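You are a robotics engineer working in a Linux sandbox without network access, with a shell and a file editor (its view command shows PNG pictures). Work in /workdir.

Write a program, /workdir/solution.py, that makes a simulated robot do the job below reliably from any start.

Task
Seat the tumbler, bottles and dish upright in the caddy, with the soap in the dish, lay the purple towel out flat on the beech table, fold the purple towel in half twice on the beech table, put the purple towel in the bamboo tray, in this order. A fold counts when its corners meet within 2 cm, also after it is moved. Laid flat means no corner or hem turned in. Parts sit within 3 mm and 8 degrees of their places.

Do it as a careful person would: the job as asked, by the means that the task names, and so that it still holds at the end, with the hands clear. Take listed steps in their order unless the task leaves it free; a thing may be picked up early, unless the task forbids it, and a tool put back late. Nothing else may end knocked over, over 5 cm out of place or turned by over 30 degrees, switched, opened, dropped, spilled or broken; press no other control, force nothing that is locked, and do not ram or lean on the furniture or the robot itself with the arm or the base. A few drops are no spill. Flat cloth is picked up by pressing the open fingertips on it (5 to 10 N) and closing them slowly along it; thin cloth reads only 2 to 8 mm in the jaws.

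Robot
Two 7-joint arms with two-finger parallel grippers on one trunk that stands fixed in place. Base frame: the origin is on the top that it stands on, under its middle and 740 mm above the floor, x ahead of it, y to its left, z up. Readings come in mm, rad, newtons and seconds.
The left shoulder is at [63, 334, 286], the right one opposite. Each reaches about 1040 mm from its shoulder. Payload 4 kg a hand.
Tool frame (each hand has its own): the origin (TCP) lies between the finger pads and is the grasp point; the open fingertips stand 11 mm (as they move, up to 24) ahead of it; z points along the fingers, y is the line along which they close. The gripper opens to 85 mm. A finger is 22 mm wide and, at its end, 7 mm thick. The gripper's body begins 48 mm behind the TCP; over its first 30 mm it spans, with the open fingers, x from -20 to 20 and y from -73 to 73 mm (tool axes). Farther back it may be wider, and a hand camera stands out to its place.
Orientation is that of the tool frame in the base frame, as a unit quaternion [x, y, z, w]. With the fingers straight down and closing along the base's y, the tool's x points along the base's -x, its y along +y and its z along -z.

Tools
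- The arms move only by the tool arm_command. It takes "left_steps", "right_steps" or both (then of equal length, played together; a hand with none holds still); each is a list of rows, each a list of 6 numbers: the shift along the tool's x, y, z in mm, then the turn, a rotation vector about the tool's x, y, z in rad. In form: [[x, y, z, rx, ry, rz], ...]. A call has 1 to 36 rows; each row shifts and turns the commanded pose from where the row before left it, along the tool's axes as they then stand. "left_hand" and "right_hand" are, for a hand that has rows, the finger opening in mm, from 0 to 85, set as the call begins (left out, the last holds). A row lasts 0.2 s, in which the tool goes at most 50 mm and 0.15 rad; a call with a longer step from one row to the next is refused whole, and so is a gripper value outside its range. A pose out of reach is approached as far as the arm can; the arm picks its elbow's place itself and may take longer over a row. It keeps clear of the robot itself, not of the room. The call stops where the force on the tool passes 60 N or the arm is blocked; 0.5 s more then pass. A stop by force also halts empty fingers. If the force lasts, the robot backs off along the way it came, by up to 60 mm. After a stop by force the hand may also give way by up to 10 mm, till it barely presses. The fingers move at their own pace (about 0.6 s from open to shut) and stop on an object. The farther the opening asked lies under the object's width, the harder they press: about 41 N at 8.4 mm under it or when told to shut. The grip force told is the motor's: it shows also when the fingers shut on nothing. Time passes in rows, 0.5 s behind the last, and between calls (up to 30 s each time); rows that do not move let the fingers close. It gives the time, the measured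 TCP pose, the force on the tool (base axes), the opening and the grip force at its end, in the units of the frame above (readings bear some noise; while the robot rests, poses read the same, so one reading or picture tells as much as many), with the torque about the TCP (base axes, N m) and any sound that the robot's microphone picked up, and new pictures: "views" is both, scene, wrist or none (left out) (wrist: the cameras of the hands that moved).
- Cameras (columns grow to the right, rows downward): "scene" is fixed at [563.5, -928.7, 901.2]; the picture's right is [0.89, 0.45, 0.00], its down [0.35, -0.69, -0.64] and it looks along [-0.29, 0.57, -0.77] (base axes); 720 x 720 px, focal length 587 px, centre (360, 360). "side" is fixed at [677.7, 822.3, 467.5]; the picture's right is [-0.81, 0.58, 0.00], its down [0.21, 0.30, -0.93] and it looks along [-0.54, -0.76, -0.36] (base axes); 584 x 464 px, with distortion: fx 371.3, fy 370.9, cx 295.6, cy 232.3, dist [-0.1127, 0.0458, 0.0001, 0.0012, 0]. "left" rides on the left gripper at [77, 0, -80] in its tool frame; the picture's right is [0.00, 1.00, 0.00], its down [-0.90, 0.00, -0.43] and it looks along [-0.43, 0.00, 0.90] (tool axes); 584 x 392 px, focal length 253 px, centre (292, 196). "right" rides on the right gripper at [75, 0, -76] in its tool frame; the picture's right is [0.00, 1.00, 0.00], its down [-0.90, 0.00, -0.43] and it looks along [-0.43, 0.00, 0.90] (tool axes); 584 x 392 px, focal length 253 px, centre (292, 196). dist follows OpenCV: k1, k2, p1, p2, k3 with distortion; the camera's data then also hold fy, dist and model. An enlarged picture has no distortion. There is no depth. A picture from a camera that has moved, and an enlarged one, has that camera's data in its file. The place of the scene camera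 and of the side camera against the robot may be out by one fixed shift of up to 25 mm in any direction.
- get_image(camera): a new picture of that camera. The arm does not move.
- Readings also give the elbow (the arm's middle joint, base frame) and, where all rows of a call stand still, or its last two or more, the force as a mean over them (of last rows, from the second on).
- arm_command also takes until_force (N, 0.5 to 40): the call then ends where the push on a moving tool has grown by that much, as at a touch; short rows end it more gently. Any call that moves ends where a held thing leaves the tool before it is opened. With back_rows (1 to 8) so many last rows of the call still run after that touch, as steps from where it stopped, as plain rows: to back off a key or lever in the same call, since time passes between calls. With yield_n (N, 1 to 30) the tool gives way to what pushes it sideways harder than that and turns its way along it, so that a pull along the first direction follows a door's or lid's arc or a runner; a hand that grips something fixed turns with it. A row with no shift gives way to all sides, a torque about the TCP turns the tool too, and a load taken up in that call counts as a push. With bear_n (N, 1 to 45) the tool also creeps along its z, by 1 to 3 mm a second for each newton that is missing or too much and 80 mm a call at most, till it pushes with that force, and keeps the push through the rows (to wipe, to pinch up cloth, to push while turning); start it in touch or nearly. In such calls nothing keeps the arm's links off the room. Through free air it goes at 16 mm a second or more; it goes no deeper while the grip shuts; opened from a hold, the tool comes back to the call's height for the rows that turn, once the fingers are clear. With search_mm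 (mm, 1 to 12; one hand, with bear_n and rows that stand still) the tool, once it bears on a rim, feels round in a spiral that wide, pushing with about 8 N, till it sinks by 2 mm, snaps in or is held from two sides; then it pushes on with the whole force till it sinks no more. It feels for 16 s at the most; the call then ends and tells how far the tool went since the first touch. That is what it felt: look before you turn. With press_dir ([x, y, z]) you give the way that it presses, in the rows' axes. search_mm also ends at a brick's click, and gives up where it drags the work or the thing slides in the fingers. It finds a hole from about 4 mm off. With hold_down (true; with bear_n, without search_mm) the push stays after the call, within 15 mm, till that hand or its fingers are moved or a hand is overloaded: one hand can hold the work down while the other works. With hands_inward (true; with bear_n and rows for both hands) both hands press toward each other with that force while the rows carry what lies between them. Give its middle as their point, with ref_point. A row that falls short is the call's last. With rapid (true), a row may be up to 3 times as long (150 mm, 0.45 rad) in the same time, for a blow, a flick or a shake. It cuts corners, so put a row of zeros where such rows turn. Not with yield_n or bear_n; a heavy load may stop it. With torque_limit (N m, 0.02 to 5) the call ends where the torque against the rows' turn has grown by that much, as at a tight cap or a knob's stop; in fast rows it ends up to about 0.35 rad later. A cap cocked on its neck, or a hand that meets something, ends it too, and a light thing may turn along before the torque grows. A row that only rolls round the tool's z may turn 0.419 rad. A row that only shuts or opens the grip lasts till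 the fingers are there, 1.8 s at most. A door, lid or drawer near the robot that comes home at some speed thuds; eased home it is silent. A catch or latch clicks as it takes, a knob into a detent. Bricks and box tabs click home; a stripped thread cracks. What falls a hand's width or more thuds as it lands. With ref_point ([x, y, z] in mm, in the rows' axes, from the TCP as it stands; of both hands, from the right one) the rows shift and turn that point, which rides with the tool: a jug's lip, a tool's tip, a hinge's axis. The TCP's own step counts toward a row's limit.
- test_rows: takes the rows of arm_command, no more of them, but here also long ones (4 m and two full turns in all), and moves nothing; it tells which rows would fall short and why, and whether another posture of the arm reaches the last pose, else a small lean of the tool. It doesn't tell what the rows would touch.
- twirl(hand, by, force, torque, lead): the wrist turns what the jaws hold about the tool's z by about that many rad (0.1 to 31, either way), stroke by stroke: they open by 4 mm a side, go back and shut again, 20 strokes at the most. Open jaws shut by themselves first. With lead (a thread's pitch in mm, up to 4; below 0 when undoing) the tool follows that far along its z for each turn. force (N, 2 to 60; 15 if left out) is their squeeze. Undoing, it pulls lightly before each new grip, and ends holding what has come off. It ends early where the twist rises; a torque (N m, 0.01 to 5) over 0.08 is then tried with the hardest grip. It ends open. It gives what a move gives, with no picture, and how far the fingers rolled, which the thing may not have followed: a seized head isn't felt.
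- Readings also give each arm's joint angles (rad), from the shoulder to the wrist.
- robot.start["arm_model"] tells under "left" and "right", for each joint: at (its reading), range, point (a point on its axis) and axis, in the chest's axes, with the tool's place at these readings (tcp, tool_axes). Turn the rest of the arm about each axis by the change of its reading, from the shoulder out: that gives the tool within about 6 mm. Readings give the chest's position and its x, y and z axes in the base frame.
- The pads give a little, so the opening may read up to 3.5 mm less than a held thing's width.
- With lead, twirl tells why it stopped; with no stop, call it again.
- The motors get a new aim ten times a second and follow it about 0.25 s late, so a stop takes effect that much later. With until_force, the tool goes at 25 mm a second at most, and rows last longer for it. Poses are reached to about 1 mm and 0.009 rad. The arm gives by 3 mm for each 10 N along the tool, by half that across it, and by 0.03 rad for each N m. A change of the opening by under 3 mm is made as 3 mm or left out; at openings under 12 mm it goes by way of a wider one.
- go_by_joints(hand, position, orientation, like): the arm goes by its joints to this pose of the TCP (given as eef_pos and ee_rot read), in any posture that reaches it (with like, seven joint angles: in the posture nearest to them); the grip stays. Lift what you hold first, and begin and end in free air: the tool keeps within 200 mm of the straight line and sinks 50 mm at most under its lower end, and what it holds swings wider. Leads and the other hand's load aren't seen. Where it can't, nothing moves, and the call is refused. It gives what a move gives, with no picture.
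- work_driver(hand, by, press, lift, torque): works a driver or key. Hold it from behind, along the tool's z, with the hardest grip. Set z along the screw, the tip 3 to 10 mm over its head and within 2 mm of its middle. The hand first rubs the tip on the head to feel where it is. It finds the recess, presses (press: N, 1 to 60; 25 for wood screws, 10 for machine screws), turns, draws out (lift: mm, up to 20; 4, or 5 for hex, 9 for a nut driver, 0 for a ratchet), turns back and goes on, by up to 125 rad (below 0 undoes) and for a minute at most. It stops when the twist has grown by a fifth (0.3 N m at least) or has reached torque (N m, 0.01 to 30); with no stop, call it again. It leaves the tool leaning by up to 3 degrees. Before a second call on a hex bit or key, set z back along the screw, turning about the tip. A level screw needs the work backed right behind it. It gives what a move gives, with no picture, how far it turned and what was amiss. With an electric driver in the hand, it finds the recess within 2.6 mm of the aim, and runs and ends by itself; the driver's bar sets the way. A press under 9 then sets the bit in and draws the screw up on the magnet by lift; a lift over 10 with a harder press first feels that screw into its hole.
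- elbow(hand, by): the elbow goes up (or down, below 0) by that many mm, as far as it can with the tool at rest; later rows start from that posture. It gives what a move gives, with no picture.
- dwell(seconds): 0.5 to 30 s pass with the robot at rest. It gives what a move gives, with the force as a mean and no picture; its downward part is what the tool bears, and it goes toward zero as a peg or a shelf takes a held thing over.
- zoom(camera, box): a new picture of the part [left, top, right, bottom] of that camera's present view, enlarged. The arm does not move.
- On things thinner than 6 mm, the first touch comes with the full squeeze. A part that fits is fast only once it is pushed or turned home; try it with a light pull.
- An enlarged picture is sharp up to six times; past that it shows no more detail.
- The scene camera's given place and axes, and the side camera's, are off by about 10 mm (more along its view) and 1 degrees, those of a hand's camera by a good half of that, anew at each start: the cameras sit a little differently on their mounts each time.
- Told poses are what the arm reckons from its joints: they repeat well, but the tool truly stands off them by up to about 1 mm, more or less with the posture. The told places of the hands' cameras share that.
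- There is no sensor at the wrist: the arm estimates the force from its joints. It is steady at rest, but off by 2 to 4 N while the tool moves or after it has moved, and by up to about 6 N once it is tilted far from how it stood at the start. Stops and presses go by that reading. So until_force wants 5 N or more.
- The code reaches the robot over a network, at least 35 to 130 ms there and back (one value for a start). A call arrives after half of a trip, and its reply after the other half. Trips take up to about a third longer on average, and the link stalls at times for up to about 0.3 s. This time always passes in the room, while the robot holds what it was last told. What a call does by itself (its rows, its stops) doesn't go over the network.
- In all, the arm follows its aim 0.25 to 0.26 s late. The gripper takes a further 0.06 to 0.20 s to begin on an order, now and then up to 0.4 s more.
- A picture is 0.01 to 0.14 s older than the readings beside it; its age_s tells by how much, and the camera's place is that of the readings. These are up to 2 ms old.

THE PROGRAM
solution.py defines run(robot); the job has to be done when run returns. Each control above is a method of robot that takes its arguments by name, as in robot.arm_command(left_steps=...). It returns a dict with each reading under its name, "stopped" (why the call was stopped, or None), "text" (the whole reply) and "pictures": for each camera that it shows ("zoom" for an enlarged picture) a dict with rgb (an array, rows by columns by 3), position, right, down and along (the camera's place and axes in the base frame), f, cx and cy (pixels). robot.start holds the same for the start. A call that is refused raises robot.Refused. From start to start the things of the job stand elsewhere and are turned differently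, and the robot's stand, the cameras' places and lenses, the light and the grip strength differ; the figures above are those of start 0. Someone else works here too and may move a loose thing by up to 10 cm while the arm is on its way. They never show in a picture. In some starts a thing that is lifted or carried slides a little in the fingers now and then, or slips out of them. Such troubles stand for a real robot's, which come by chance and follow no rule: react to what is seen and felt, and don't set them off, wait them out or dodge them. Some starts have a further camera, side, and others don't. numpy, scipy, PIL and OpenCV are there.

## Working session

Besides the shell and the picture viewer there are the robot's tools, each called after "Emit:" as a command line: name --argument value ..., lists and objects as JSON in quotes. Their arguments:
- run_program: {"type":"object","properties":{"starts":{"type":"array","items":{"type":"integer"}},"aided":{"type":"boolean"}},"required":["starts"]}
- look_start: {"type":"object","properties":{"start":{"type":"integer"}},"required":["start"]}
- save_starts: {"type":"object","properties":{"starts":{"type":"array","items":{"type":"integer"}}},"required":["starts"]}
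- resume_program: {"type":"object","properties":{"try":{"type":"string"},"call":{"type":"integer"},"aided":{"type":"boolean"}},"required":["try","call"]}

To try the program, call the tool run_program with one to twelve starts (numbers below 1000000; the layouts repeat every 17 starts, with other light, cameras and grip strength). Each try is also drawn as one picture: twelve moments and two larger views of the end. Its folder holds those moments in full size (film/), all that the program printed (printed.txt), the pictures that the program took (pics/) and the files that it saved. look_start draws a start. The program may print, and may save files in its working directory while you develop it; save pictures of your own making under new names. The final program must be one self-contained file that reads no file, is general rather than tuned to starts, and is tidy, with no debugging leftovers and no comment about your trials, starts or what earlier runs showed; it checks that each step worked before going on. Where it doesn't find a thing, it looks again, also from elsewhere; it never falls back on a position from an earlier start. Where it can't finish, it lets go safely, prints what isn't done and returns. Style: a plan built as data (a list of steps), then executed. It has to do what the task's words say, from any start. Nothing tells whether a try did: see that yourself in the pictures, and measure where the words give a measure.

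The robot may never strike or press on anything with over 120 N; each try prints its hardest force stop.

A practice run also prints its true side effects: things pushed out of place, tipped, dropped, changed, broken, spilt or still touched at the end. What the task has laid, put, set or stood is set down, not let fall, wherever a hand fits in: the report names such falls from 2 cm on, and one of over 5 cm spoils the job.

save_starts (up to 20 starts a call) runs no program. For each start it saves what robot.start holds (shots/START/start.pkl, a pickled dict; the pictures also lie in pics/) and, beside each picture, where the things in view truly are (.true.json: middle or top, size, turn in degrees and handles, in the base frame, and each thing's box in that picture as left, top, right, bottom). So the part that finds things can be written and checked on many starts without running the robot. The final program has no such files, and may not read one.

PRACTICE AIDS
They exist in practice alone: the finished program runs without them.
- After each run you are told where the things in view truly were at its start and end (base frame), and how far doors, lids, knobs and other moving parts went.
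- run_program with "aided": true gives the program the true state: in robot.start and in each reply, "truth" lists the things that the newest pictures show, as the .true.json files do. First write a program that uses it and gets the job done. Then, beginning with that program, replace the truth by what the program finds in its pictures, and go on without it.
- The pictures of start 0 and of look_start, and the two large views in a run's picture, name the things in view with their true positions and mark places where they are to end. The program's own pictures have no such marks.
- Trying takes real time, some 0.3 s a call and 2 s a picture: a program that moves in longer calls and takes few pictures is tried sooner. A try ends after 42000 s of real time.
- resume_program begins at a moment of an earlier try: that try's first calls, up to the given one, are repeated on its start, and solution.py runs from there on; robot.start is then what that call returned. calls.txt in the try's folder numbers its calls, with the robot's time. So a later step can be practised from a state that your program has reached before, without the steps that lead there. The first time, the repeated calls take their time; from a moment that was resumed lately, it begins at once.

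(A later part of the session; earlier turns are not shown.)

Emit:
run_program --starts '[97,98,99,100,101,102,103,104,105,106,107,108]' --aided false

```text
start 97: the program ran to its end; ended at 841 s after 441 calls; force stops 0; side effects: none; picture: runs/039_start97/film.png
truly, at the start (base frame, mm): bamboo caddy middle [350.0, -380.0, 22.0], turned 87.0 degrees; teal tumbler middle [196.0, -555.0, 48.0], turned 6.0 degrees; travel bottle middle [264.0, -472.0, 47.0], turned 180.0 degrees; travel bottle middle [161.0, -485.0, 15.0], turned 92.0 degrees; travel bottle middle [327.0, -528.0, 47.0], turned 143.0 degrees; china soap dish middle [528.0, -493.0, 15.0], turned 34.0 degrees; pink guest soap middle [391.0, -486.0, 20.0], turned 93.0 degrees; purple towel middle [302.0, -131.0, 22.0], its own corners [[408.0, -120.0, 3.0], [247.0, -200.0, 3.0], [180.0, -143.0, 14.0], [431.0, -62.0, 5.0]], 25% lying open; beech table top [180.0, -105.0, 0.0], turned 90.0 degrees; towel tray top [383.0, 265.0, 6.0], turned 91.0 degrees; boot dryer key middle [-136.0, -840.0, 190.0], slid to -0.0 (shut 0.0, open 4.0); bamboo tray middle [383.0, 265.0, 18.0], turned 91.0 degrees; grey parts board middle [365.0, -467.0, 3.0], turned 93.0 degrees
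truly, at the end (base frame, mm): bamboo caddy middle [352.0, -369.0, 22.0], turned 86.0 degrees; teal tumbler middle [248.0, -363.0, 62.0], turned 56.0 degrees; travel bottle middle [343.0, -353.0, 59.0], turned -149.0 degrees; travel bottle middle [378.0, -386.0, 59.0], turned 15.0 degrees; travel bottle middle [305.0, -382.0, 59.0], turned -156.0 degrees; china soap dish middle [448.0, -374.0, 27.0], turned 86.0 degrees; pink guest soap middle [447.0, -373.0, 37.0], turned 87.0 degrees; purple towel middle [382.0, 256.0, 19.0], its own corners [[265.0, 184.0, 17.0], [269.0, 188.0, 10.0], [267.0, 196.0, 31.0], [267.0, 180.0, 23.0]], 26% lying open; beech table top [180.0, -105.0, 0.0], turned 90.0 degrees; towel tray top [383.0, 263.0, 6.0], turned 91.0 degrees; bamboo tray middle [383.0, 263.0, 18.0], turned 91.0 degrees; grey parts board middle [365.0, -466.0, 3.0], turned 93.0 degrees
truly, parts that move: boot dryer key slides from 0 (shut) to 4 (open) mm: -0 at the start, -0 to -0 on the way, -0 at the end
16 s, done: calibrate the hand cameras
81 s, done: find the caddy and its parts
Step "seat part 1 of 6 in the caddy": the tumbler has been moved
156 s, done: seat part 1 of 6 in the caddy
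184 s, done: seat part 2 of 6 in the caddy
Step "seat part 3 of 6 in the caddy": the bottle does not go into its seat
311 s, done: seat part 3 of 6 in the caddy
Step "seat part 4 of 6 in the caddy": stopped in row 5 (right hand): the held thing left the tool; the commanded pose is now the measured one
374 s, done: seat part 4 of 6 in the caddy
419 s, done: seat part 5 of 6 in the caddy
Step "seat part 6 of 6 in the caddy": stopped in row 8 (right hand): the held thing left the tool; the commanded pose is now the measured one
Step "seat part 6 of 6 in the caddy": stopped in row 5 (right hand): the held thing left the tool; the commanded pose is now the measured one
527 s, done: seat part 6 of 6 in the caddy
535 s, done: find the tray
701 s, done: lay the towel out flat
740 s, done: fold the towel in half
774 s, done: fold the towel in half again
829 s, done: put the towel in the tray
832 s, done: free the view of the caddy
837 s, done: see that the parts still sit in the caddy
841 s, done: take the hands clear
The job is done.

start 98: the program ran to its end; ended at 1640 s after 842 calls; force stops 0; side effects: none; picture: runs/039_start98/film.png
truly, at the start (base frame, mm): bamboo caddy middle [379.0, -420.0, 22.0], turned 92.0 degrees; teal tumbler middle [237.0, -604.0, 48.0], turned 167.0 degrees; travel bottle middle [330.0, -505.0, 47.0], turned 92.0 degrees; travel bottle middle [233.0, -511.0, 47.0], turned -107.0 degrees; travel bottle middle [451.0, -638.0, 15.0], turned -175.0 degrees; china soap dish middle [524.0, -527.0, 15.0], turned 11.0 degrees; pink guest soap middle [415.0, -537.0, 20.0], turned 69.0 degrees; purple towel middle [302.0, -131.0, 22.0], its own corners [[408.0, -120.0, 3.0], [247.0, -200.0, 3.0], [180.0, -142.0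, 14.0], [431.0, -62.0, 5.0]], 25% lying open; beech table top [180.0, -105.0, 0.0], turned 90.0 degrees; towel tray top [375.0, 288.0, 6.0], turned 91.0 degrees; grey parts board middle [381.0, -483.0, 3.0], turned 92.0 degrees
truly, at the end (base frame, mm): bamboo caddy middle [378.0, -419.0, 22.0], turned 92.0 degrees; teal tumbler middle [274.0, -422.0, 62.0], turned 174.0 degrees; travel bottle middle [405.0, -434.0, 59.0], turned 108.0 degrees; travel bottle middle [333.0, -436.0, 59.0], turned -46.0 degrees; travel bottle middle [368.0, -403.0, 59.0], turned -2.0 degrees; china soap dish middle [472.0, -416.0, 27.0], turned 92.0 degrees; pink guest soap middle [472.0, -417.0, 37.0], turned 92.0 degrees; purple towel middle [302.0, -68.0, 4.0], its own corners [[50.0, -206.0, 8.0], [487.0, -164.0, 3.0], [556.0, 74.0, 3.0], [115.0, 65.0, 3.0]], 95% lying open; beech table top [180.0, -105.0, 0.0], turned 90.0 degrees; towel tray top [375.0, 288.0, 6.0], turned 91.0 degrees; bamboo tray middle [375.0, 288.0, 18.0], turned 91.0 degrees
truly, parts that move: boot dryer key slides from 0 (shut) to 4 (open) mm: -0 at the start, -0 to -0 on the way, -0 at the end
16 s, done: calibrate the hand cameras
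57 s, done: find the caddy and its parts
Step "seat part 1 of 6 in the caddy": the tumbler has been moved
Step "seat part 1 of 6 in the caddy": stopped in row 5 (right hand): the held thing left the tool; the commanded pose is now the measured one
142 s, done: seat part 1 of 6 in the caddy
176 s, done: seat part 2 of 6 in the caddy
204 s, done: seat part 3 of 6 in the caddy
233 s, done: seat part 4 of 6 in the caddy
267 s, done: seat part 5 of 6 in the caddy
295 s, done: seat part 6 of 6 in the caddy
303 s, done: find the tray
464 s, done: lay the towel out flat
665 s, done: lay the towel out flat
705 s, done: fold the towel in half
903 s, done: lay the towel out flat
942 s, done: fold the towel in half
Step "lay the towel out flat": no two opposite corners were caught
Step "lay the towel out flat": no two opposite corners were caught
Step "lay the towel out flat": no corner lies next to the held one
Not done: lay the towel out flat; fold the towel in half; fold the towel in half again; put the towel in the tray; free the view of the caddy; see that the parts still sit in the caddy; take the hands clear.

start 99: the program ran to its end; ended at 825 s after 448 calls; force stops 0; side effects: none; picture: runs/039_start99/film.png
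truly, at the start (base frame, mm): bamboo caddy middle [290.0, -367.0, 22.0], turned -85.0 degrees; teal tumbler middle [307.0, -508.0, 50.0], turned -112.0 degrees; travel bottle middle [474.0, -462.0, 47.0], turned -72.0 degrees; travel bottle middle [211.0, -461.0, 47.0], turned -110.0 degrees; travel bottle middle [195.0, -587.0, 41.0], turned 176.0 degrees; china soap dish middle [419.0, -588.0, 13.0], turned 42.0 degrees; pink guest soap middle [544.0, -587.0, 14.0], turned -56.0 degrees; purple towel middle [302.0, -131.0, 22.0], its own corners [[408.0, -120.0, 3.0], [247.0, -200.0, 3.0], [180.0, -143.0, 14.0], [431.0, -62.0, 5.0]], 25% lying open; beech table top [180.0, -105.0, 0.0], turned 90.0 degrees; towel tray top [383.0, 262.0, 6.0], turned 96.0 degrees; grey parts board middle [354.0, -460.0, 3.0], turned 99.0 degrees; bamboo tray middle [383.0, 262.0, 18.0], turned 96.0 degrees
truly, at the end (base frame, mm): bamboo caddy middle [289.0, -362.0, 22.0], turned -85.0 degrees; teal tumbler middle [394.0, -348.0, 62.0], turned -61.0 degrees; travel bottle middle [300.0, -372.0, 60.0], turned -54.0 degrees; travel bottle middle [334.0, -337.0, 57.0], turned -98.0 degrees; travel bottle middle [262.0, -344.0, 56.0], turned -159.0 degrees; china soap dish middle [194.0, -368.0, 26.0], turned 95.0 degrees; pink guest soap middle [193.0, -366.0, 36.0], turned -85.0 degrees; purple towel middle [382.0, 242.0, 20.0], its own corners [[274.0, 166.0, 15.0], [268.0, 169.0, 9.0], [268.0, 178.0, 32.0], [272.0, 164.0, 22.0]], 24% lying open; beech table top [180.0, -105.0, 0.0], turned 90.0 degrees; towel tray top [383.0, 261.0, 6.0], turned 96.0 degrees; bamboo tray middle [383.0, 261.0, 18.0], turned 96.0 degrees; grey parts board middle [354.0, -460.0, 3.0], turned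 99.0 degrees
truly, parts that move: boot dryer key slides from 0 (shut) to 4 (open) mm: -0 at the start, -0 to -0 on the way, -0 at the end
16 s, done: calibrate the hand cameras
81 s, done: find the caddy and its parts
111 s, done: seat part 1 of 6 in the caddy
144 s, done: seat part 2 of 6 in the caddy
171 s, done: seat part 3 of 6 in the caddy
200 s, done: seat part 4 of 6 in the caddy
Step "seat part 5 of 6 in the caddy": the hand finds no way to move the soap
488 s, done: seat part 5 of 6 in the caddy
517 s, done: seat part 6 of 6 in the caddy
525 s, done: find the tray
685 s, done: lay the towel out flat
725 s, done: fold the towel in half
759 s, done: fold the towel in half again
814 s, done: put the towel in the tray
817 s, done: free the view of the caddy
822 s, done: see that the parts still sit in the caddy
825 s, done: take the hands clear
The job is done.

start 100: the program ran to its end; ended at 1017 s after 483 calls; force stops 0; side effects: none; picture: runs/039_start100/film.png
truly, at the start (base frame, mm): bamboo caddy middle [369.0, -411.0, 22.0], turned 86.0 degrees; teal tumbler middle [183.0, -573.0, 48.0], turned -44.0 degrees; travel bottle middle [152.0, -488.0, 15.0], turned -92.0 degrees; travel bottle middle [267.0, -480.0, 47.0], turned 178.0 degrees; travel bottle middle [381.0, -561.0, 47.0], turned 86.0 degrees; china soap dish middle [296.0, -581.0, 14.0], turned -86.0 degrees; pink guest soap middle [455.0, -572.0, 20.0], turned 62.0 degrees; purple towel middle [302.0, -131.0, 22.0], its own corners [[408.0, -120.0, 3.0], [247.0, -200.0, 3.0], [180.0, -143.0, 14.0], [431.0, -62.0, 5.0]], 25% lying open; beech table top [180.0, -105.0, 0.0], turned 90.0 degrees; towel tray top [393.0, 283.0, 6.0], turned 79.0 degrees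; boot dryer key middle [-136.0, -840.0, 190.0], slid to -0.0 (shut 0.0, open 4.0); bamboo tray middle [393.0, 283.0, 18.0], turned 79.0 degrees
truly, at the end (base frame, mm): bamboo caddy middle [370.0, -403.0, 22.0], turned 87.0 degrees; teal tumbler middle [265.0, -398.0, 62.0], turned 24.0 degrees; travel bottle middle [323.0, -416.0, 59.0], turned -163.0 degrees; travel bottle middle [395.0, -421.0, 59.0], turned -141.0 degrees; travel bottle middle [361.0, -387.0, 59.0], turned 115.0 degrees; china soap dish middle [465.0, -408.0, 27.0], turned -93.0 degrees; pink guest soap middle [466.0, -407.0, 37.0], turned 87.0 degrees; purple towel middle [390.0, 276.0, 20.0], its own corners [[260.0, 247.0, 9.0], [266.0, 240.0, 13.0], [257.0, 237.0, 18.0], [262.0, 246.0, 31.0]], 25% lying open; beech table top [180.0, -105.0, 0.0], turned 90.0 degrees; towel tray top [392.0, 282.0, 6.0], turned 79.0 degrees; bamboo tray middle [392.0, 282.0, 18.0], turned 79.0 degrees; grey parts board middle [365.0, -474.0, 3.0], turned 86.0 degrees
truly, parts that move: boot dryer key slides from 0 (shut) to 4 (open) mm: -0 at the start, -0 to -0 on the way, -0 at the end
16 s, done: calibrate the hand cameras
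124 s, done: find the caddy and its parts
156 s, done: seat part 1 of 6 in the caddy
231 s, done: seat part 2 of 6 in the caddy
261 s, done: seat part 3 of 6 in the caddy
292 s, done: seat part 4 of 6 in the caddy
339 s, done: seat part 5 of 6 in the caddy
368 s, done: seat part 6 of 6 in the caddy
377 s, done: find the tray
555 s, done: lay the towel out flat
595 s, done: fold the towel in half
853 s, done: lay the towel out flat
897 s, done: fold the towel in half
948 s, done: fold the towel in half again
1004 s, done: put the towel in the tray
1007 s, done: free the view of the caddy
1013 s, done: see that the parts still sit in the caddy
1016 s, done: take the hands clear
The job is done.

start 101: the program ran to its end; ended at 614 s after 302 calls; force stops 0; side effects: none; picture: runs/039_start101/film.png
truly, at the start (base frame, mm): bamboo caddy middle [352.0, -383.0, 22.0], turned -81.0 degrees; teal tumbler middle [257.0, -577.0, 50.0], turned 104.0 degrees; travel bottle middle [311.0, -494.0, 47.0], turned 107.0 degrees; travel bottle middle [231.0, -516.0, 47.0], turned -50.0 degrees; travel bottle middle [375.0, -534.0, 47.0], turned 160.0 degrees; china soap dish middle [507.0, -496.0, 15.0], turned 126.0 degrees; pink guest soap middle [384.0, -472.0, 20.0], turned 107.0 degrees; purple towel middle [302.0, -131.0, 22.0], its own corners [[408.0, -120.0, 3.0], [247.0, -200.0, 3.0], [180.0, -143.0, 14.0], [431.0, -62.0, 5.0]], 25% lying open; beech table top [180.0, -105.0, 0.0], turned 90.0 degrees; towel tray top [371.0, 255.0, 6.0], turned 92.0 degrees; boot dryer key middle [-136.0, -840.0, 190.0], slid to -0.0 (shut 0.0, open 4.0); grey parts board middle [355.0, -460.0, 3.0], turned 107.0 degrees; bamboo tray middle [371.0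, 255.0, 18.0], turned 92.0 degrees
truly, at the end (base frame, mm): bamboo caddy middle [351.0, -385.0, 22.0], turned -81.0 degrees; teal tumbler middle [454.0, -368.0, 62.0], turned 157.0 degrees; travel bottle middle [394.0, -363.0, 59.0], turned 135.0 degrees; travel bottle middle [323.0, -374.0, 59.0], turned -10.0 degrees; travel bottle middle [364.0, -400.0, 59.0], turned -158.0 degrees; china soap dish middle [257.0, -402.0, 27.0], turned 99.0 degrees; pink guest soap middle [256.0, -402.0, 37.0], turned 100.0 degrees; purple towel middle [373.0, 253.0, 18.0], its own corners [[258.0, 184.0, 15.0], [253.0, 189.0, 9.0], [252.0, 190.0, 30.0], [257.0, 182.0, 24.0]], 26% lying open; beech table top [180.0, -105.0, 0.0], turned 90.0 degrees; towel tray top [371.0, 255.0, 6.0], turned 92.0 degrees; bamboo tray middle [371.0, 255.0, 18.0], turned 92.0 degrees; grey parts board middle [355.0, -460.0, 3.0], turned 107.0 degrees
truly, parts that move: boot dryer key slides from 0 (shut) to 4 (open) mm: -0 at the start, -0 to -0 on the way, -0 at the end
16 s, done: calibrate the hand cameras
58 s, done: find the caddy and its parts
97 s, done: seat part 1 of 6 in the caddy
173 s, done: seat part 2 of 6 in the caddy
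202 s, done: seat part 3 of 6 in the caddy
232 s, done: seat part 4 of 6 in the caddy
263 s, done: seat part 5 of 6 in the caddy
292 s, done: seat part 6 of 6 in the caddy
301 s, done: find the tray
466 s, done: lay the towel out flat
508 s, done: fold the towel in half
545 s, done: fold the towel in half again
601 s, done: put the towel in the tray
606 s, done: free the view of the caddy
610 s, done: see that the parts still sit in the caddy
614 s, done: take the hands clear
The job is done.

start 102: the program ran to its end; ended at 671 s after 384 calls; force stops 0; side effects: none; picture: runs/039_start102/film.png
truly, at the start (base frame, mm): bamboo caddy middle [273.0, -367.0, 22.0], turned -72.0 degrees; teal tumbler middle [206.0, -563.0, 50.0], turned -65.0 degrees; travel bottle middle [280.0, -485.0, 47.0], turned 92.0 degrees; travel bottle middle [292.0, -544.0, 47.0], turned 147.0 degrees; travel bottle middle [409.0, -617.0, 15.0], turned -173.0 degrees; china soap dish middle [475.0, -508.0, 15.0], turned 10.0 degrees; pink guest soap middle [357.0, -483.0, 20.0], turned 92.0 degrees; purple towel middle [302.0, -131.0, 22.0], its own corners [[408.0, -120.0, 3.0], [247.0, -200.0, 3.0], [180.0, -142.0, 14.0], [431.0, -62.0, 5.0]], 25% lying open; towel tray top [390.0, 270.0, 6.0], turned 80.0 degrees; boot dryer key middle [-136.0, -840.0, 190.0], slid to -0.0 (shut 0.0, open 4.0); grey parts board middle [331.0, -464.0, 3.0], turned 92.0 degrees
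truly, at the end (base frame, mm): bamboo caddy middle [272.0, -368.0, 22.0], turned -72.0 degrees; teal tumbler middle [309.0, -502.0, 33.0], turned -75.0 degrees; travel bottle middle [287.0, -380.0, 59.0], turned 119.0 degrees; travel bottle middle [312.0, -339.0, 59.0], turned -140.0 degrees; travel bottle middle [243.0, -361.0, 59.0], turned 153.0 degrees; china soap dish middle [182.0, -398.0, 27.0], turned 108.0 degrees; pink guest soap middle [182.0, -398.0, 37.0], turned 108.0 degrees; purple towel middle [302.0, -131.0, 22.0], its own corners [[408.0, -120.0, 3.0], [247.0, -200.0, 3.0], [180.0, -142.0, 14.0], [431.0, -62.0, 5.0]], 25% lying open; beech table top [180.0, -105.0, 0.0], turned 90.0 degrees; towel tray top [390.0, 270.0, 6.0], turned 80.0 degrees; bamboo tray middle [390.0, 270.0, 18.0], turned 80.0 degrees; grey parts board middle [331.0, -464.0, 3.0], turned 92.0 degrees
truly, parts that move: boot dryer key slides from 0 (shut) to 4 (open) mm: -0 at the start, -0 to -0 on the way, -0 at the end
16 s, done: calibrate the hand cameras
57 s, done: find the caddy and its parts
93 s, done: seat part 1 of 6 in the caddy
168 s, done: seat part 2 of 6 in the caddy
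204 s, done: seat part 3 of 6 in the caddy
230 s, done: seat part 4 of 6 in the caddy
258 s, done: seat part 5 of 6 in the caddy
Step "seat part 6 of 6 in the caddy": stopped in row 4 (right hand): the held thing left the tool; the commanded pose is now the measured one
Step "seat part 6 of 6 in the caddy": stopped in row 6 (right hand): the held thing left the tool; the commanded pose is now the measured one
Step "seat part 6 of 6 in the caddy": no loose part was found
Step "seat part 6 of 6 in the caddy": no loose part was found
Step "seat part 6 of 6 in the caddy": no loose part was found
Step "seat part 6 of 6 in the caddy": no loose part was found
Step "seat part 6 of 6 in the caddy": no loose part was found
Step "seat part 6 of 6 in the caddy": no loose part was found
Not done: seat part 6 of 6 in the caddy; find the tray; lay the towel out flat; fold the towel in half; fold the towel in half again; put the towel in the tray; free the view of the caddy; see that the parts still sit in the caddy; take the hands clear.

start 103: the program ran to its end; ended at 598 s after 287 calls; force stops 0; side effects: none; picture: runs/039_start103/film.png
truly, at the start (base frame, mm): bamboo caddy middle [273.0, -390.0, 22.0], turned -100.0 degrees; teal tumbler middle [225.0, -599.0, 47.0], turned 7.0 degrees; travel bottle middle [301.0, -490.0, 47.0], turned 90.0 degrees; travel bottle middle [388.0, -548.0, 47.0], turned 101.0 degrees; travel bottle middle [498.0, -631.0, 15.0], turned -6.0 degrees; china soap dish middle [471.0, -516.0, 15.0], turned 90.0 degrees; pink guest soap middle [378.0, -491.0, 20.0], turned 90.0 degrees; purple towel middle [302.0, -131.0, 22.0], its own corners [[408.0, -120.0, 3.0], [247.0, -200.0, 3.0], [180.0, -143.0, 14.0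], [431.0, -62.0, 5.0]], 25% lying open; towel tray top [396.0, 253.0, 6.0], turned 91.0 degrees; boot dryer key middle [-136.0, -840.0, 190.0], slid to -0.0 (shut 0.0, open 4.0); grey parts board middle [354.0, -471.0, 3.0], turned 90.0 degrees; bamboo tray middle [396.0, 253.0, 18.0], turned 91.0 degrees
truly, at the end (base frame, mm): bamboo caddy middle [271.0, -389.0, 22.0], turned -102.0 degrees; teal tumbler middle [373.0, -409.0, 62.0], turned 66.0 degrees; travel bottle middle [319.0, -383.0, 59.0], turned 118.0 degrees; travel bottle middle [277.0, -407.0, 59.0], turned 116.0 degrees; travel bottle middle [249.0, -368.0, 59.0], turned -132.0 degrees; china soap dish middle [177.0, -370.0, 27.0], turned 79.0 degrees; pink guest soap middle [177.0, -369.0, 37.0], turned -101.0 degrees; purple towel middle [393.0, 251.0, 19.0], its own corners [[277.0, 185.0, 17.0], [272.0, 189.0, 10.0], [273.0, 194.0, 31.0], [281.0, 179.0, 26.0]], 27% lying open; beech table top [180.0, -105.0, 0.0], turned 90.0 degrees; towel tray top [396.0, 253.0, 6.0], turned 91.0 degrees; bamboo tray middle [396.0, 253.0, 18.0], turned 91.0 degrees; grey parts board middle [354.0, -470.0, 3.0], turned 90.0 degrees
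truly, parts that move: boot dryer key slides from 0 (shut) to 4 (open) mm: -0 at the start, -0 to -0 on the way, -0 at the end
16 s, done: calibrate the hand cameras
58 s, done: find the caddy and its parts
90 s, done: seat part 1 of 6 in the caddy
127 s, done: seat part 2 of 6 in the caddy
166 s, done: seat part 3 of 6 in the caddy
196 s, done: seat part 4 of 6 in the caddy
227 s, done: seat part 5 of 6 in the caddy
273 s, done: seat part 6 of 6 in the caddy
282 s, done: find the tray
453 s, done: lay the towel out flat
496 s, done: fold the towel in half
529 s, done: fold the towel in half again
586 s, done: put the towel in the tray
589 s, done: free the view of the caddy
594 s, done: see that the parts still sit in the caddy
598 s, done: take the hands clear
The job is done.

start 104: the program ran to its end; ended at 1603 s after 765 calls; force stops 0; side effects: none; picture: runs/039_start104/film.png
truly, at the start (base frame, mm): bamboo caddy middle [384.0, -378.0, 22.0], turned 85.0 degrees; teal tumbler middle [220.0, -476.0, 50.0], turned 62.0 degrees; travel bottle middle [325.0, -457.0, 47.0], turned 85.0 degrees; travel bottle middle [421.0, -540.0, 47.0], turned -1.0 degrees; travel bottle middle [367.0, -536.0, 47.0], turned -9.0 degrees; china soap dish middle [525.0, -496.0, 15.0], turned 113.0 degrees; pink guest soap middle [402.0, -464.0, 20.0], turned 85.0 degrees; purple towel middle [302.0, -131.0, 22.0], its own corners [[408.0, -120.0, 3.0], [247.0, -200.0, 3.0], [180.0, -143.0, 14.0], [431.0, -62.0, 5.0]], 25% lying open; towel tray top [380.0, 256.0, 6.0], turned 88.0 degrees; grey parts board middle [378.0, -442.0, 3.0], turned 85.0 degrees
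truly, at the end (base frame, mm): bamboo caddy middle [384.0, -378.0, 22.0], turned 85.0 degrees; teal tumbler middle [280.0, -368.0, 62.0], turned 99.0 degrees; travel bottle middle [376.0, -360.0, 59.0], turned 99.0 degrees; travel bottle middle [337.0, -390.0, 59.0], turned 34.0 degrees; travel bottle middle [409.0, -396.0, 59.0], turned 2.0 degrees; china soap dish middle [479.0, -386.0, 27.0], turned 85.0 degrees; pink guest soap middle [480.0, -386.0, 37.0], turned 86.0 degrees; purple towel middle [314.0, -55.0, 3.0], its own corners [[562.0, -198.0, 8.0], [67.0, -208.0, 3.0], [66.0, 88.0, 3.0], [541.0, 86.0, 3.0]], 100% lying open; beech table top [180.0, -105.0, 0.0], turned 90.0 degrees; towel tray top [380.0, 258.0, 6.0], turned 88.0 degrees; bamboo tray middle [380.0, 258.0, 18.0], turned 88.0 degrees
truly, parts that move: boot dryer key slides from 0 (shut) to 4 (open) mm: -0 at the start, -0 to -0 on the way, -0 at the end
16 s, done: calibrate the hand cameras
59 s, done: find the caddy and its parts
89 s, done: seat part 1 of 6 in the caddy
119 s, done: seat part 2 of 6 in the caddy
148 s, done: seat part 3 of 6 in the caddy
177 s, done: seat part 4 of 6 in the caddy
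208 s, done: seat part 5 of 6 in the caddy
237 s, done: seat part 6 of 6 in the caddy
245 s, done: find the tray
415 s, done: lay the towel out flat
Step "lay the towel out flat": no corner lies next to the held one
Step "lay the towel out flat": no two opposite corners were caught
Step "lay the towel out flat": no corner lies next to the held one
Step "lay the towel out flat": no corner lies next to the held one
Step "lay the towel out flat": the way is not clear
Step "lay the towel out flat": the left hand fell short of [ 102. -174.   35.]
Not done: lay the towel out flat; fold the towel in half; fold the towel in half again; put the towel in the tray; free the view of the caddy; see that the parts still sit in the caddy; take the hands clear.

start 105: the program ran to its end; ended at 1270 s after 629 calls; force stops 0; side effects: none; picture: runs/039_start105/film.png
truly, at the start (base frame, mm): bamboo caddy middle [319.0, -376.0, 22.0], turned 66.0 degrees; teal tumbler middle [243.0, -520.0, 50.0], turned 90.0 degrees; travel bottle middle [244.0, -629.0, 15.0], turned 175.0 degrees; travel bottle middle [322.0, -598.0, 41.0], turned 22.0 degrees; travel bottle middle [313.0, -526.0, 47.0], turned -18.0 degrees; china soap dish middle [413.0, -574.0, 15.0], turned 148.0 degrees; pink guest soap middle [529.0, -596.0, 16.0], turned -77.0 degrees; purple towel middle [302.0, -131.0, 22.0], its own corners [[408.0, -120.0, 3.0], [247.0, -200.0, 3.0], [180.0, -142.0, 14.0], [431.0, -62.0, 5.0]], 25% lying open; beech table top [180.0, -105.0, 0.0], turned 90.0 degrees; towel tray top [398.0, 254.0, 6.0], turned 91.0 degrees; grey parts board middle [368.0, -474.0, 3.0], turned 90.0 degrees
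truly, at the end (base frame, mm): bamboo caddy middle [319.0, -377.0, 22.0], turned 66.0 degrees; teal tumbler middle [223.0, -335.0, 62.0], turned 120.0 degrees; travel bottle middle [317.0, -358.0, 59.0], turned 39.0 degrees; travel bottle middle [272.0, -373.0, 59.0], turned 63.0 degrees; travel bottle middle [337.0, -402.0, 59.0], turned -11.0 degrees; china soap dish middle [407.0, -415.0, 27.0], turned -113.0 degrees; pink guest soap middle [408.0, -416.0, 37.0], turned -114.0 degrees; purple towel middle [401.0, 243.0, 19.0], its own corners [[280.0, 176.0, 9.0], [288.0, 173.0, 14.0], [287.0, 171.0, 20.0], [284.0, 179.0, 27.0]], 25% lying open; beech table top [180.0, -105.0, 0.0], turned 90.0 degrees; towel tray top [400.0, 249.0, 6.0], turned 91.0 degrees; bamboo tray middle [400.0, 249.0, 18.0], turned 91.0 degrees; grey parts board middle [368.0, -474.0, 3.0], turned 90.0 degrees
16 s, done: calibrate the hand cameras
60 s, done: find the caddy and its parts
90 s, done: seat part 1 of 6 in the caddy
126 s, done: seat part 2 of 6 in the caddy
156 s, done: seat part 3 of 6 in the caddy
184 s, done: seat part 4 of 6 in the caddy
216 s, done: seat part 5 of 6 in the caddy
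246 s, done: seat part 6 of 6 in the caddy
254 s, done: find the tray
418 s, done: lay the towel out flat
460 s, done: fold the towel in half
525 s, done: fold the towel in half again
Step "lay the towel out flat": no corner lies next to the held one
Step "lay the towel out flat": no corner lies next to the held one
1111 s, done: lay the towel out flat
1152 s, done: fold the towel in half
1202 s, done: fold the towel in half again
1259 s, done: put the towel in the tray
1263 s, done: free the view of the caddy
1267 s, done: see that the parts still sit in the caddy
1270 s, done: take the hands clear
The job is done.

start 106: the program ran to its end; ended at 1639 s after 827 calls; force stops 0; side effects: none; picture: runs/039_start106/film.png
truly, at the start (base frame, mm): bamboo caddy middle [351.0, -464.0, 22.0], turned 88.0 degrees; teal tumbler middle [221.0, -568.0, 50.0], turned 88.0 degrees; travel bottle middle [398.0, -678.0, 41.0], turned -75.0 degrees; travel bottle middle [373.0, -626.0, 47.0], turned 178.0 degrees; travel bottle middle [350.0, -544.0, 47.0], turned 53.0 degrees; china soap dish middle [510.0, -590.0, 14.0], turned 12.0 degrees; pink guest soap middle [87.0, -694.0, 14.0], turned -4.0 degrees; purple towel middle [302.0, -231.0, 22.0], its own corners [[408.0, -220.0, 3.0], [247.0, -300.0, 3.0], [180.0, -242.0, 14.0], [431.0, -162.0, 5.0]], 25% lying open; beech table top [180.0, -205.0, 0.0], turned 90.0 degrees; towel tray top [400.0, 165.0, 6.0], turned 92.0 degrees; grey parts board middle [348.0, -528.0, 3.0], turned 88.0 degrees; bamboo tray middle [400.0, 165.0, 18.0], turned 92.0 degrees
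truly, at the end (base frame, mm): bamboo caddy middle [351.0, -464.0, 22.0], turned 88.0 degrees; teal tumbler middle [247.0, -460.0, 62.0], turned 104.0 degrees; travel bottle middle [342.0, -447.0, 59.0], turned -32.0 degrees; travel bottle middle [376.0, -482.0, 59.0], turned -155.0 degrees; travel bottle middle [305.0, -478.0, 59.0], turned 54.0 degrees; china soap dish middle [447.0, -468.0, 27.0], turned 87.0 degrees; pink guest soap middle [446.0, -469.0, 37.0], turned 87.0 degrees; purple towel middle [285.0, -120.0, 3.0], its own corners [[76.0, 53.0, 3.0], [552.0, -6.0, 5.0], [498.0, -299.0, 3.0], [14.0, -218.0, 7.0]], 97% lying open; beech table top [180.0, -205.0, 0.0], turned 90.0 degrees; towel tray top [400.0, 163.0, 6.0], turned 92.0 degrees; bamboo tray middle [400.0, 163.0, 18.0], turned 92.0 degrees
truly, parts that move: boot dryer key slides from 0 (shut) to 4 (open) mm: -0 at the start, -0 to -0 on the way, -0 at the end
16 s, done: calibrate the hand cameras
57 s, done: find the caddy and its parts
86 s, done: seat part 1 of 6 in the caddy
113 s, done: seat part 2 of 6 in the caddy
142 s, done: seat part 3 of 6 in the caddy
170 s, done: seat part 4 of 6 in the caddy
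197 s, done: seat part 5 of 6 in the caddy
227 s, done: seat part 6 of 6 in the caddy
235 s, done: find the tray
405 s, done: lay the towel out flat
448 s, done: fold the towel in half
498 s, done: fold the towel in half again
Step "lay the towel out flat": no corner lies next to the held one
Not done: lay the towel out flat; fold the towel in half; fold the towel in half again; put the towel in the tray; free the view of the caddy; see that the parts still sit in the caddy; take the hands clear.

start 107: the program ran to its end; ended at 854 s after 411 calls; force stops 0; side effects: none; picture: runs/039_start107/film.png
truly, at the start (base frame, mm): bamboo caddy middle [277.0, -403.0, 22.0], turned 101.0 degrees; teal tumbler middle [189.0, -601.0, 48.0], turned -87.0 degrees; travel bottle middle [277.0, -512.0, 47.0], turned 110.0 degrees; travel bottle middle [311.0, -570.0, 47.0], turned 101.0 degrees; travel bottle middle [498.0, -469.0, 47.0], turned -6.0 degrees; china soap dish middle [471.0, -573.0, 14.0], turned -66.0 degrees; pink guest soap middle [374.0, -494.0, 20.0], turned 101.0 degrees; purple towel middle [302.0, -131.0, 22.0], its own corners [[408.0, -120.0, 3.0], [247.0, -200.0, 3.0], [180.0, -143.0, 14.0], [431.0, -62.0, 5.0]], 25% lying open; beech table top [180.0, -105.0, 0.0], turned 90.0 degrees; towel tray top [402.0, 273.0, 6.0], turned 94.0 degrees; grey parts board middle [345.0, -480.0, 3.0], turned 101.0 degrees; bamboo tray middle [402.0, 273.0, 18.0], turned 94.0 degrees
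truly, at the end (base frame, mm): bamboo caddy middle [277.0, -403.0, 22.0], turned 101.0 degrees; teal tumbler middle [174.0, -421.0, 62.0], turned -13.0 degrees; travel bottle middle [264.0, -388.0, 59.0], turned 130.0 degrees; travel bottle middle [235.0, -427.0, 59.0], turned 176.0 degrees; travel bottle middle [306.0, -413.0, 59.0], turned -8.0 degrees; china soap dish middle [371.0, -384.0, 27.0], turned -79.0 degrees; pink guest soap middle [370.0, -385.0, 37.0], turned 101.0 degrees; purple towel middle [401.0, 264.0, 19.0], its own corners [[292.0, 191.0, 16.0], [286.0, 192.0, 9.0], [281.0, 199.0, 30.0], [287.0, 188.0, 24.0]], 25% lying open; beech table top [180.0, -105.0, 0.0], turned 90.0 degrees; towel tray top [402.0, 271.0, 6.0], turned 94.0 degrees; bamboo tray middle [402.0, 271.0, 18.0], turned 94.0 degrees; grey parts board middle [345.0, -480.0, 3.0], turned 101.0 degrees
truly, parts that move: boot dryer key slides from 0 (shut) to 4 (open) mm: -0 at the start, -0 to -0 on the way, -0 at the end
17 s, done: calibrate the hand cameras
60 s, done: find the caddy and its parts
90 s, done: seat part 1 of 6 in the caddy
118 s, done: seat part 2 of 6 in the caddy
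150 s, done: seat part 3 of 6 in the caddy
178 s, done: seat part 4 of 6 in the caddy
208 s, done: seat part 5 of 6 in the caddy
235 s, done: seat part 6 of 6 in the caddy
244 s, done: find the tray
417 s, done: lay the towel out flat
Step "lay the towel out flat": no corner lies next to the held one
710 s, done: lay the towel out flat
751 s, done: fold the towel in half
785 s, done: fold the towel in half again
843 s, done: put the towel in the tray
846 s, done: free the view of the caddy
851 s, done: see that the parts still sit in the caddy
854 s, done: take the hands clear
The job is done.

start 108: the program ran to its end; ended at 657 s after 340 calls; force stops 0; side effects: none; picture: runs/039_start108/film.png
truly, at the start (base frame, mm): bamboo caddy middle [411.0, -389.0, 22.0], turned 91.0 degrees; teal tumbler middle [184.0, -579.0, 48.0], turned -52.0 degrees; travel bottle middle [248.0, -508.0, 47.0], turned -4.0 degrees; travel bottle middle [331.0, -638.0, 15.0], turned 4.0 degrees; travel bottle middle [545.0, -574.0, 41.0], turned 168.0 degrees; china soap dish middle [436.0, -581.0, 15.0], turned 175.0 degrees; pink guest soap middle [534.0, -511.0, 18.0], turned -95.0 degrees; purple towel middle [302.0, -131.0, 22.0], its own corners [[408.0, -120.0, 3.0], [247.0, -200.0, 3.0], [180.0, -143.0, 14.0], [431.0, -62.0, 5.0]], 25% lying open; beech table top [180.0, -105.0, 0.0], turned 90.0 degrees; towel tray top [388.0, 266.0, 6.0], turned 96.0 degrees; grey parts board middle [361.0, -482.0, 3.0], turned 89.0 degrees; bamboo tray middle [388.0, 266.0, 18.0], turned 96.0 degrees
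truly, at the end (base frame, mm): bamboo caddy middle [411.0, -389.0, 22.0], turned 91.0 degrees; teal tumbler middle [306.0, -392.0, 62.0], turned 41.0 degrees; travel bottle middle [438.0, -404.0, 59.0], turned 27.0 degrees; travel bottle middle [365.0, -406.0, 59.0], turned -11.0 degrees; travel bottle middle [401.0, -373.0, 59.0], turned -161.0 degrees; china soap dish middle [507.0, -387.0, 27.0], turned -89.0 degrees; pink guest soap middle [508.0, -387.0, 37.0], turned -88.0 degrees; purple towel middle [385.0, 262.0, 19.0], its own corners [[275.0, 185.0, 16.0], [272.0, 187.0, 10.0], [272.0, 192.0, 32.0], [274.0, 183.0, 22.0]], 25% lying open; beech table top [180.0, -105.0, 0.0], turned 90.0 degrees; towel tray top [389.0, 265.0, 6.0], turned 96.0 degrees; bamboo tray middle [389.0, 265.0, 18.0], turned 96.0 degrees; grey parts board middle [361.0, -482.0, 3.0], turned 89.0 degrees
16 s, done: calibrate the hand cameras
144 s, done: find the caddy and its parts
178 s, done: seat part 1 of 6 in the caddy
213 s, done: seat part 2 of 6 in the caddy
240 s, done: seat part 3 of 6 in the caddy
269 s, done: seat part 4 of 6 in the caddy
299 s, done: seat part 5 of 6 in the caddy
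326 s, done: seat part 6 of 6 in the caddy
334 s, done: find the tray
496 s, done: lay the towel out flat
538 s, done: fold the towel in half
589 s, done: fold the towel in half again
646 s, done: put the towel in the tray
649 s, done: free the view of the caddy
654 s, done: see that the parts still sit in the caddy
657 s, done: take the hands clear
The job is done.
```

```bash
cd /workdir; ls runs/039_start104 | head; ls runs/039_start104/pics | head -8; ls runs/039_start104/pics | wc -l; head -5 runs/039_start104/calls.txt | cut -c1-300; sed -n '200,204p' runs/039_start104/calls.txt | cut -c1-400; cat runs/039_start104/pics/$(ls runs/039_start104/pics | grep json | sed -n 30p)
```

```text
calls.txt
film
film.png
pics
printed.txt
solution.py
000_left.json
000_left.png
000_right.json
000_right.png
000_scene.json
000_scene.png
000_side.json
000_side.png
340
1 7.1 s arm_command
2 7.2 s get_image
3 7.2 s get_image
4 10.5 s arm_command
5 10.6 s get_image
200 386.2 s arm_command
201 387.1 s elbow
202 392.7 s arm_command
203 394.5 s arm_command
204 396.3 s arm_command
{"position": [338.1, -602.7, 294.7], "right": [-0.4339, -0.901, 0.002], "down": [-0.8104, 0.3913, 0.4361], "along": [-0.3937, 0.1876, -0.8998], "f": 538.7, "cx": 607.3, "cy": 272.7, "age_s": 0.024}
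```

```bash
cd /workdir; for s in 104; do ls runs/039_start$s/pics | grep png | tr '\n' ' ' | sed 's/.png//g'; echo; grep -n -E 'get_image|zoom' runs/039_start$s/calls.txt | awk '{split($1,a,":"); printf "%s@%d%s ", a[2], $2, substr($4,1,1)}'; echo; done; cat dev/crop.py dev/mont.py; cat dev/ld.py
```

```text
000_left 000_right 000_scene 000_side 003_right 004_left 006_right 007_left 010_right 011_left 013_right 014_left 018_right 020_right 023_right 025_right 028_zoom 030_zoom 032_zoom 035_zoom 037_zoom 040_zoom 042_zoom 045_zoom 047_zoom 053_zoom 060_zoom 063_zoom 065_zoom 068_zoom 070_zoom 076_zoom 083_zoom 086_zoom 088_zoom 090_zoom 093_zoom 098_zoom 105_zoom 107_zoom 110_zoom 112_zoom 114_zoom 119_zoom 126_zoom 128_zoom 132_zoom 134_zoom 136_zoom 141_zoom 148_zoom 150_zoom 152_zoom 155_zoom 157_zoom 162_zoom 168_zoom 171_zoom 174_left 176_left 179_right 188_right 191_right 194_right 203_left 206_left 208_left 221_left 231_right 244_right 252_right 259_left 260_right 269_right 271_zoom 279_right 282_right 284_right 293_left 296_left 299_left 301_left 309_right 312_right 315_right 317_right 324_left 328_left 330_left 342_left 353_right 355_right 366_right 369_right 371_right 378_left 382_left 385_left 387_left 394_right 397_right 400_right 402_right 410_left 413_left 416_left 418_left 425_right 428_right 432_right 434_right 437_right 440_right 442_right 449_left 452_left 455_left 457_left 473_right 481_right 484_right 486_right 494_left 497_left 499_left 510_left 521_right 523_right 531_right 535_right 538_right 540_right 548_left 551_left 553_left 565_left 576_right 578_right 586_right 589_right 591_right 598_left 601_left 603_left 615_left 625_right 636_right 643_right 654_right 661_right 669_right 672_right 674_right 683_left 686_left 688_left 698_left 710_right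 721_right 728_right 740_right 747_right 758_right 770_right 777_right 788_right 796_right 808_right 819_right 827_right 
2@7g 3@7g 5@10g 6@10g 8@12g 9@12g 11@16g 12@16g 15@27g 17@29g 19@31g 21@33g 23@42z 25@45z 27@47z 29@49z 31@53z 33@59z 35@63z 37@66z 39@68z 43@76z 49@87z 51@89z 53@92z 55@94z 57@97z 61@106z 67@117z 69@118z 71@121z 73@123z 75@127z 79@135z 85@146z 87@147z 89@150z 91@152z 93@155z 97@163z 103@175z 105@177z 108@181z 110@184z 112@188z 116@195z 122@205z 124@207z 126@210z 128@213z 130@216z 134@224z 140@235z 142@236z 145@243g 147@245g 149@251g 157@275g 160@278g 162@279g 170@299g 173@301g 175@303g 186@331g 195@366g 206@399g 213@414g 220@431g 221@431g 229@450g 231@452z 238@477g 241@480g 243@482g 251@498g 254@501g 257@503g 259@506g 266@521g 269@524g 272@526g 274@528g 281@543g 284@546g 286@548g 297@576g 308@592g 310@595g 320@620g 323@623g 325@625g 332@639g 335@642g 338@645g 340@646g 347@662g 350@665g 353@668g 355@670g 362@685g 365@687g 368@690g 370@692g 377@710g 380@713g 383@716g 385@718g 388@724g 391@727g 393@728g 400@742g 403@745g 406@748g 408@750g 423@783g 430@804g 433@807g 435@808g 443@829g 446@833g 448@835g 458@860g 469@877g 471@880g 478@903g 482@907g 485@910g 487@912g 495@928g 498@931g 500@932g 511@960g 522@978g 524@982g 531@1004g 534@1007g 536@1009g 543@1025g 546@1027g 548@1029g 559@1061g 569@1098g 579@1129g 586@1145g 596@1177g 603@1193g 611@1217g 614@1220g 616@1222g 624@1238g 627@1241g 629@1242g 639@1268g 650@1304g 661@1339g 668@1356g 679@1392g 686@1409g 697@1424g 708@1459g 715@1476g 726@1512g 733@1529g 745@1552g 756@1584g 763@1601g 
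import sys, cv2, numpy as np
# crop.py out cols size files... : crops round the purple part, contrast stretched
out, cols, S = sys.argv[1], int(sys.argv[2]), int(sys.argv[3])
ims=[]
for f in sys.argv[4:]:
    im=cv2.imread(f); l=np.log(cv2.GaussianBlur(im,(0,0),0.8).astype(np.float32)+8)
    m=((l[...,0]+l[...,2]-2*l[...,1]>0.35)&(l[...,0]>l[...,2])).astype(np.uint8)
    m=cv2.morphologyEx(m,cv2.MORPH_OPEN,np.ones((5,5),np.uint8))
    ys,xs=np.nonzero(m)
    if len(ys)<10: ys,xs=np.array([0,im.shape[0]-1]),np.array([0,im.shape[1]-1])
    cx,cy=(xs.min()+xs.max())/2,(ys.min()+ys.max())/2; r=max(np.ptp(xs),np.ptp(ys))/2*1.12+8
    k=S/(2*r); M=np.array([[k,0,S/2-k*cx],[0,k,S/2-k*cy]])
    c=cv2.warpAffine(im,M,(S,S),flags=cv2.INTER_CUBIC)
    g=np.percentile(im[m>0].max(1),99.5) if m.any() else 255
    c=np.clip(c*(235./g),0,255).astype(np.uint8)
    cv2.putText(c,'/'.join(f.split('/')[-2:])[:-4],(3,14),0,0.5,(0,255,255),1); ims.append(c)
rows=(len(ims)+cols-1)//cols
W=np.zeros((rows*S,cols*S,3),np.uint8)
for k,i in enumerate(ims): W[k//cols*S:k//cols*S+S,k%cols*S:k%cols*S+S]=i
cv2.imwrite(out,W)
import sys, cv2, numpy as np
# mont.py out cols scale files...
out, cols, sc = sys.argv[1], int(sys.argv[2]), float(sys.argv[3])
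ims=[]
for f in sys.argv[4:]:
    im=cv2.imread(f)
    im=cv2.resize(im,None,fx=sc,fy=sc,interpolation=cv2.INTER_AREA if sc<1 else cv2.INTER_CUBIC)
    cv2.putText(im,'/'.join(f.split('/')[-2:])[4:-4],(3,14),0,0.5,(0,255,255),1)
    ims.append(im)
h=max(i.shape[0] for i in ims); w=max(i.shape[1] for i in ims)
rows=(len(ims)+cols-1)//cols
W=np.zeros((rows*h,cols*w,3),np.uint8)
for k,i in enumerate(ims): W[k//cols*h:k//cols*h+i.shape[0],k%cols*w:k%cols*w+i.shape[1]]=i
cv2.imwrite(out,W)
# loads the library parts and saved pictures for offline work
import pickle,glob,sys,os,numpy as np,cv2
exec(''.join(open('/workdir/dev/'+f).read() for f in ('p1_core.py','p2a_see.py','p2_caddy.py','p3_towel.py','p4_plan.py') if os.path.exists('/workdir/dev/'+f)))
np.set_printoptions(precision=1,suppress=True,linewidth=200)
def load(f,fix=None):
    d=pickle.load(open(f,'rb')); h=d.get('camera') or {'r':'right','l':'left'}[os.path.basename(f)[0]]
    if h in HANDS: v=View(d,Rotation.from_quat(d['last'][h+'_ee_rot']).as_matrix(),np.zeros(6) if fix is None else d['fix'][h] if fix is True else fix)
    else: v=View(d,np.eye(3),np.zeros(6))
    if 'colour' in d and h in HANDS: v.table_colour=d['colour'][h]
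    v.d=d; v.hand=h; v.truth=d.get('truth') or d['last'].get('truth') or []
    return v
def towel(v): return next((np.array(t['own_corners']) for t in v.truth if 'own_corners' in t),None)

KINDS={'caddy':CADDY,'tumbler':TUMBLER,'bottle':BOTTLE,'dish':DISH,'soap':SOAP}
def err(p,truth):
    T=[t for t in truth if t['name'].split()[-1]==p.kind.name]
    if not T: return 'no truth'
    t=min(T,key=lambda t:length(t['centre']-p.middle)); e=p.middle-t['centre']
    s=f"{p.kind.name[:4]} e({e[0]:.1f},{e[1]:.1f},{e[2]:.1f}) tilt {p.tilt:.1f}/{t['tilt']}"
    if p.kind.size[0]!=p.kind.size[1]: s+=f" yaw {wrap(2*(bearing(p.axes[:,1])-t['yaw']))/2:.1f}"
    return s
def draw(v,things):
    im=v.rgb.copy()
    for p in things:
        for pc in p.kind.pieces:
            pts,n,found,ok=find_edges(v,p,pc,2)
            for q,o in zip(v.pixel(p.place(pts)),ok): cv2.circle(im,tuple(np.int32(q*16)),12,(0,255,0) if o else (255,0,0),-1,16,4)
    return im
def true_thing(t):
    k=KINDS[t['name'].split()[-1]]; R=turn((0,0,t['yaw']+90))
    if t['tilt']==90: R=turn((0,0,t['yaw']+90))@turn((0,90,0))
    return Thing(k,np.array(t['centre'])-k.size[2]/2*R[:,2],R)
```

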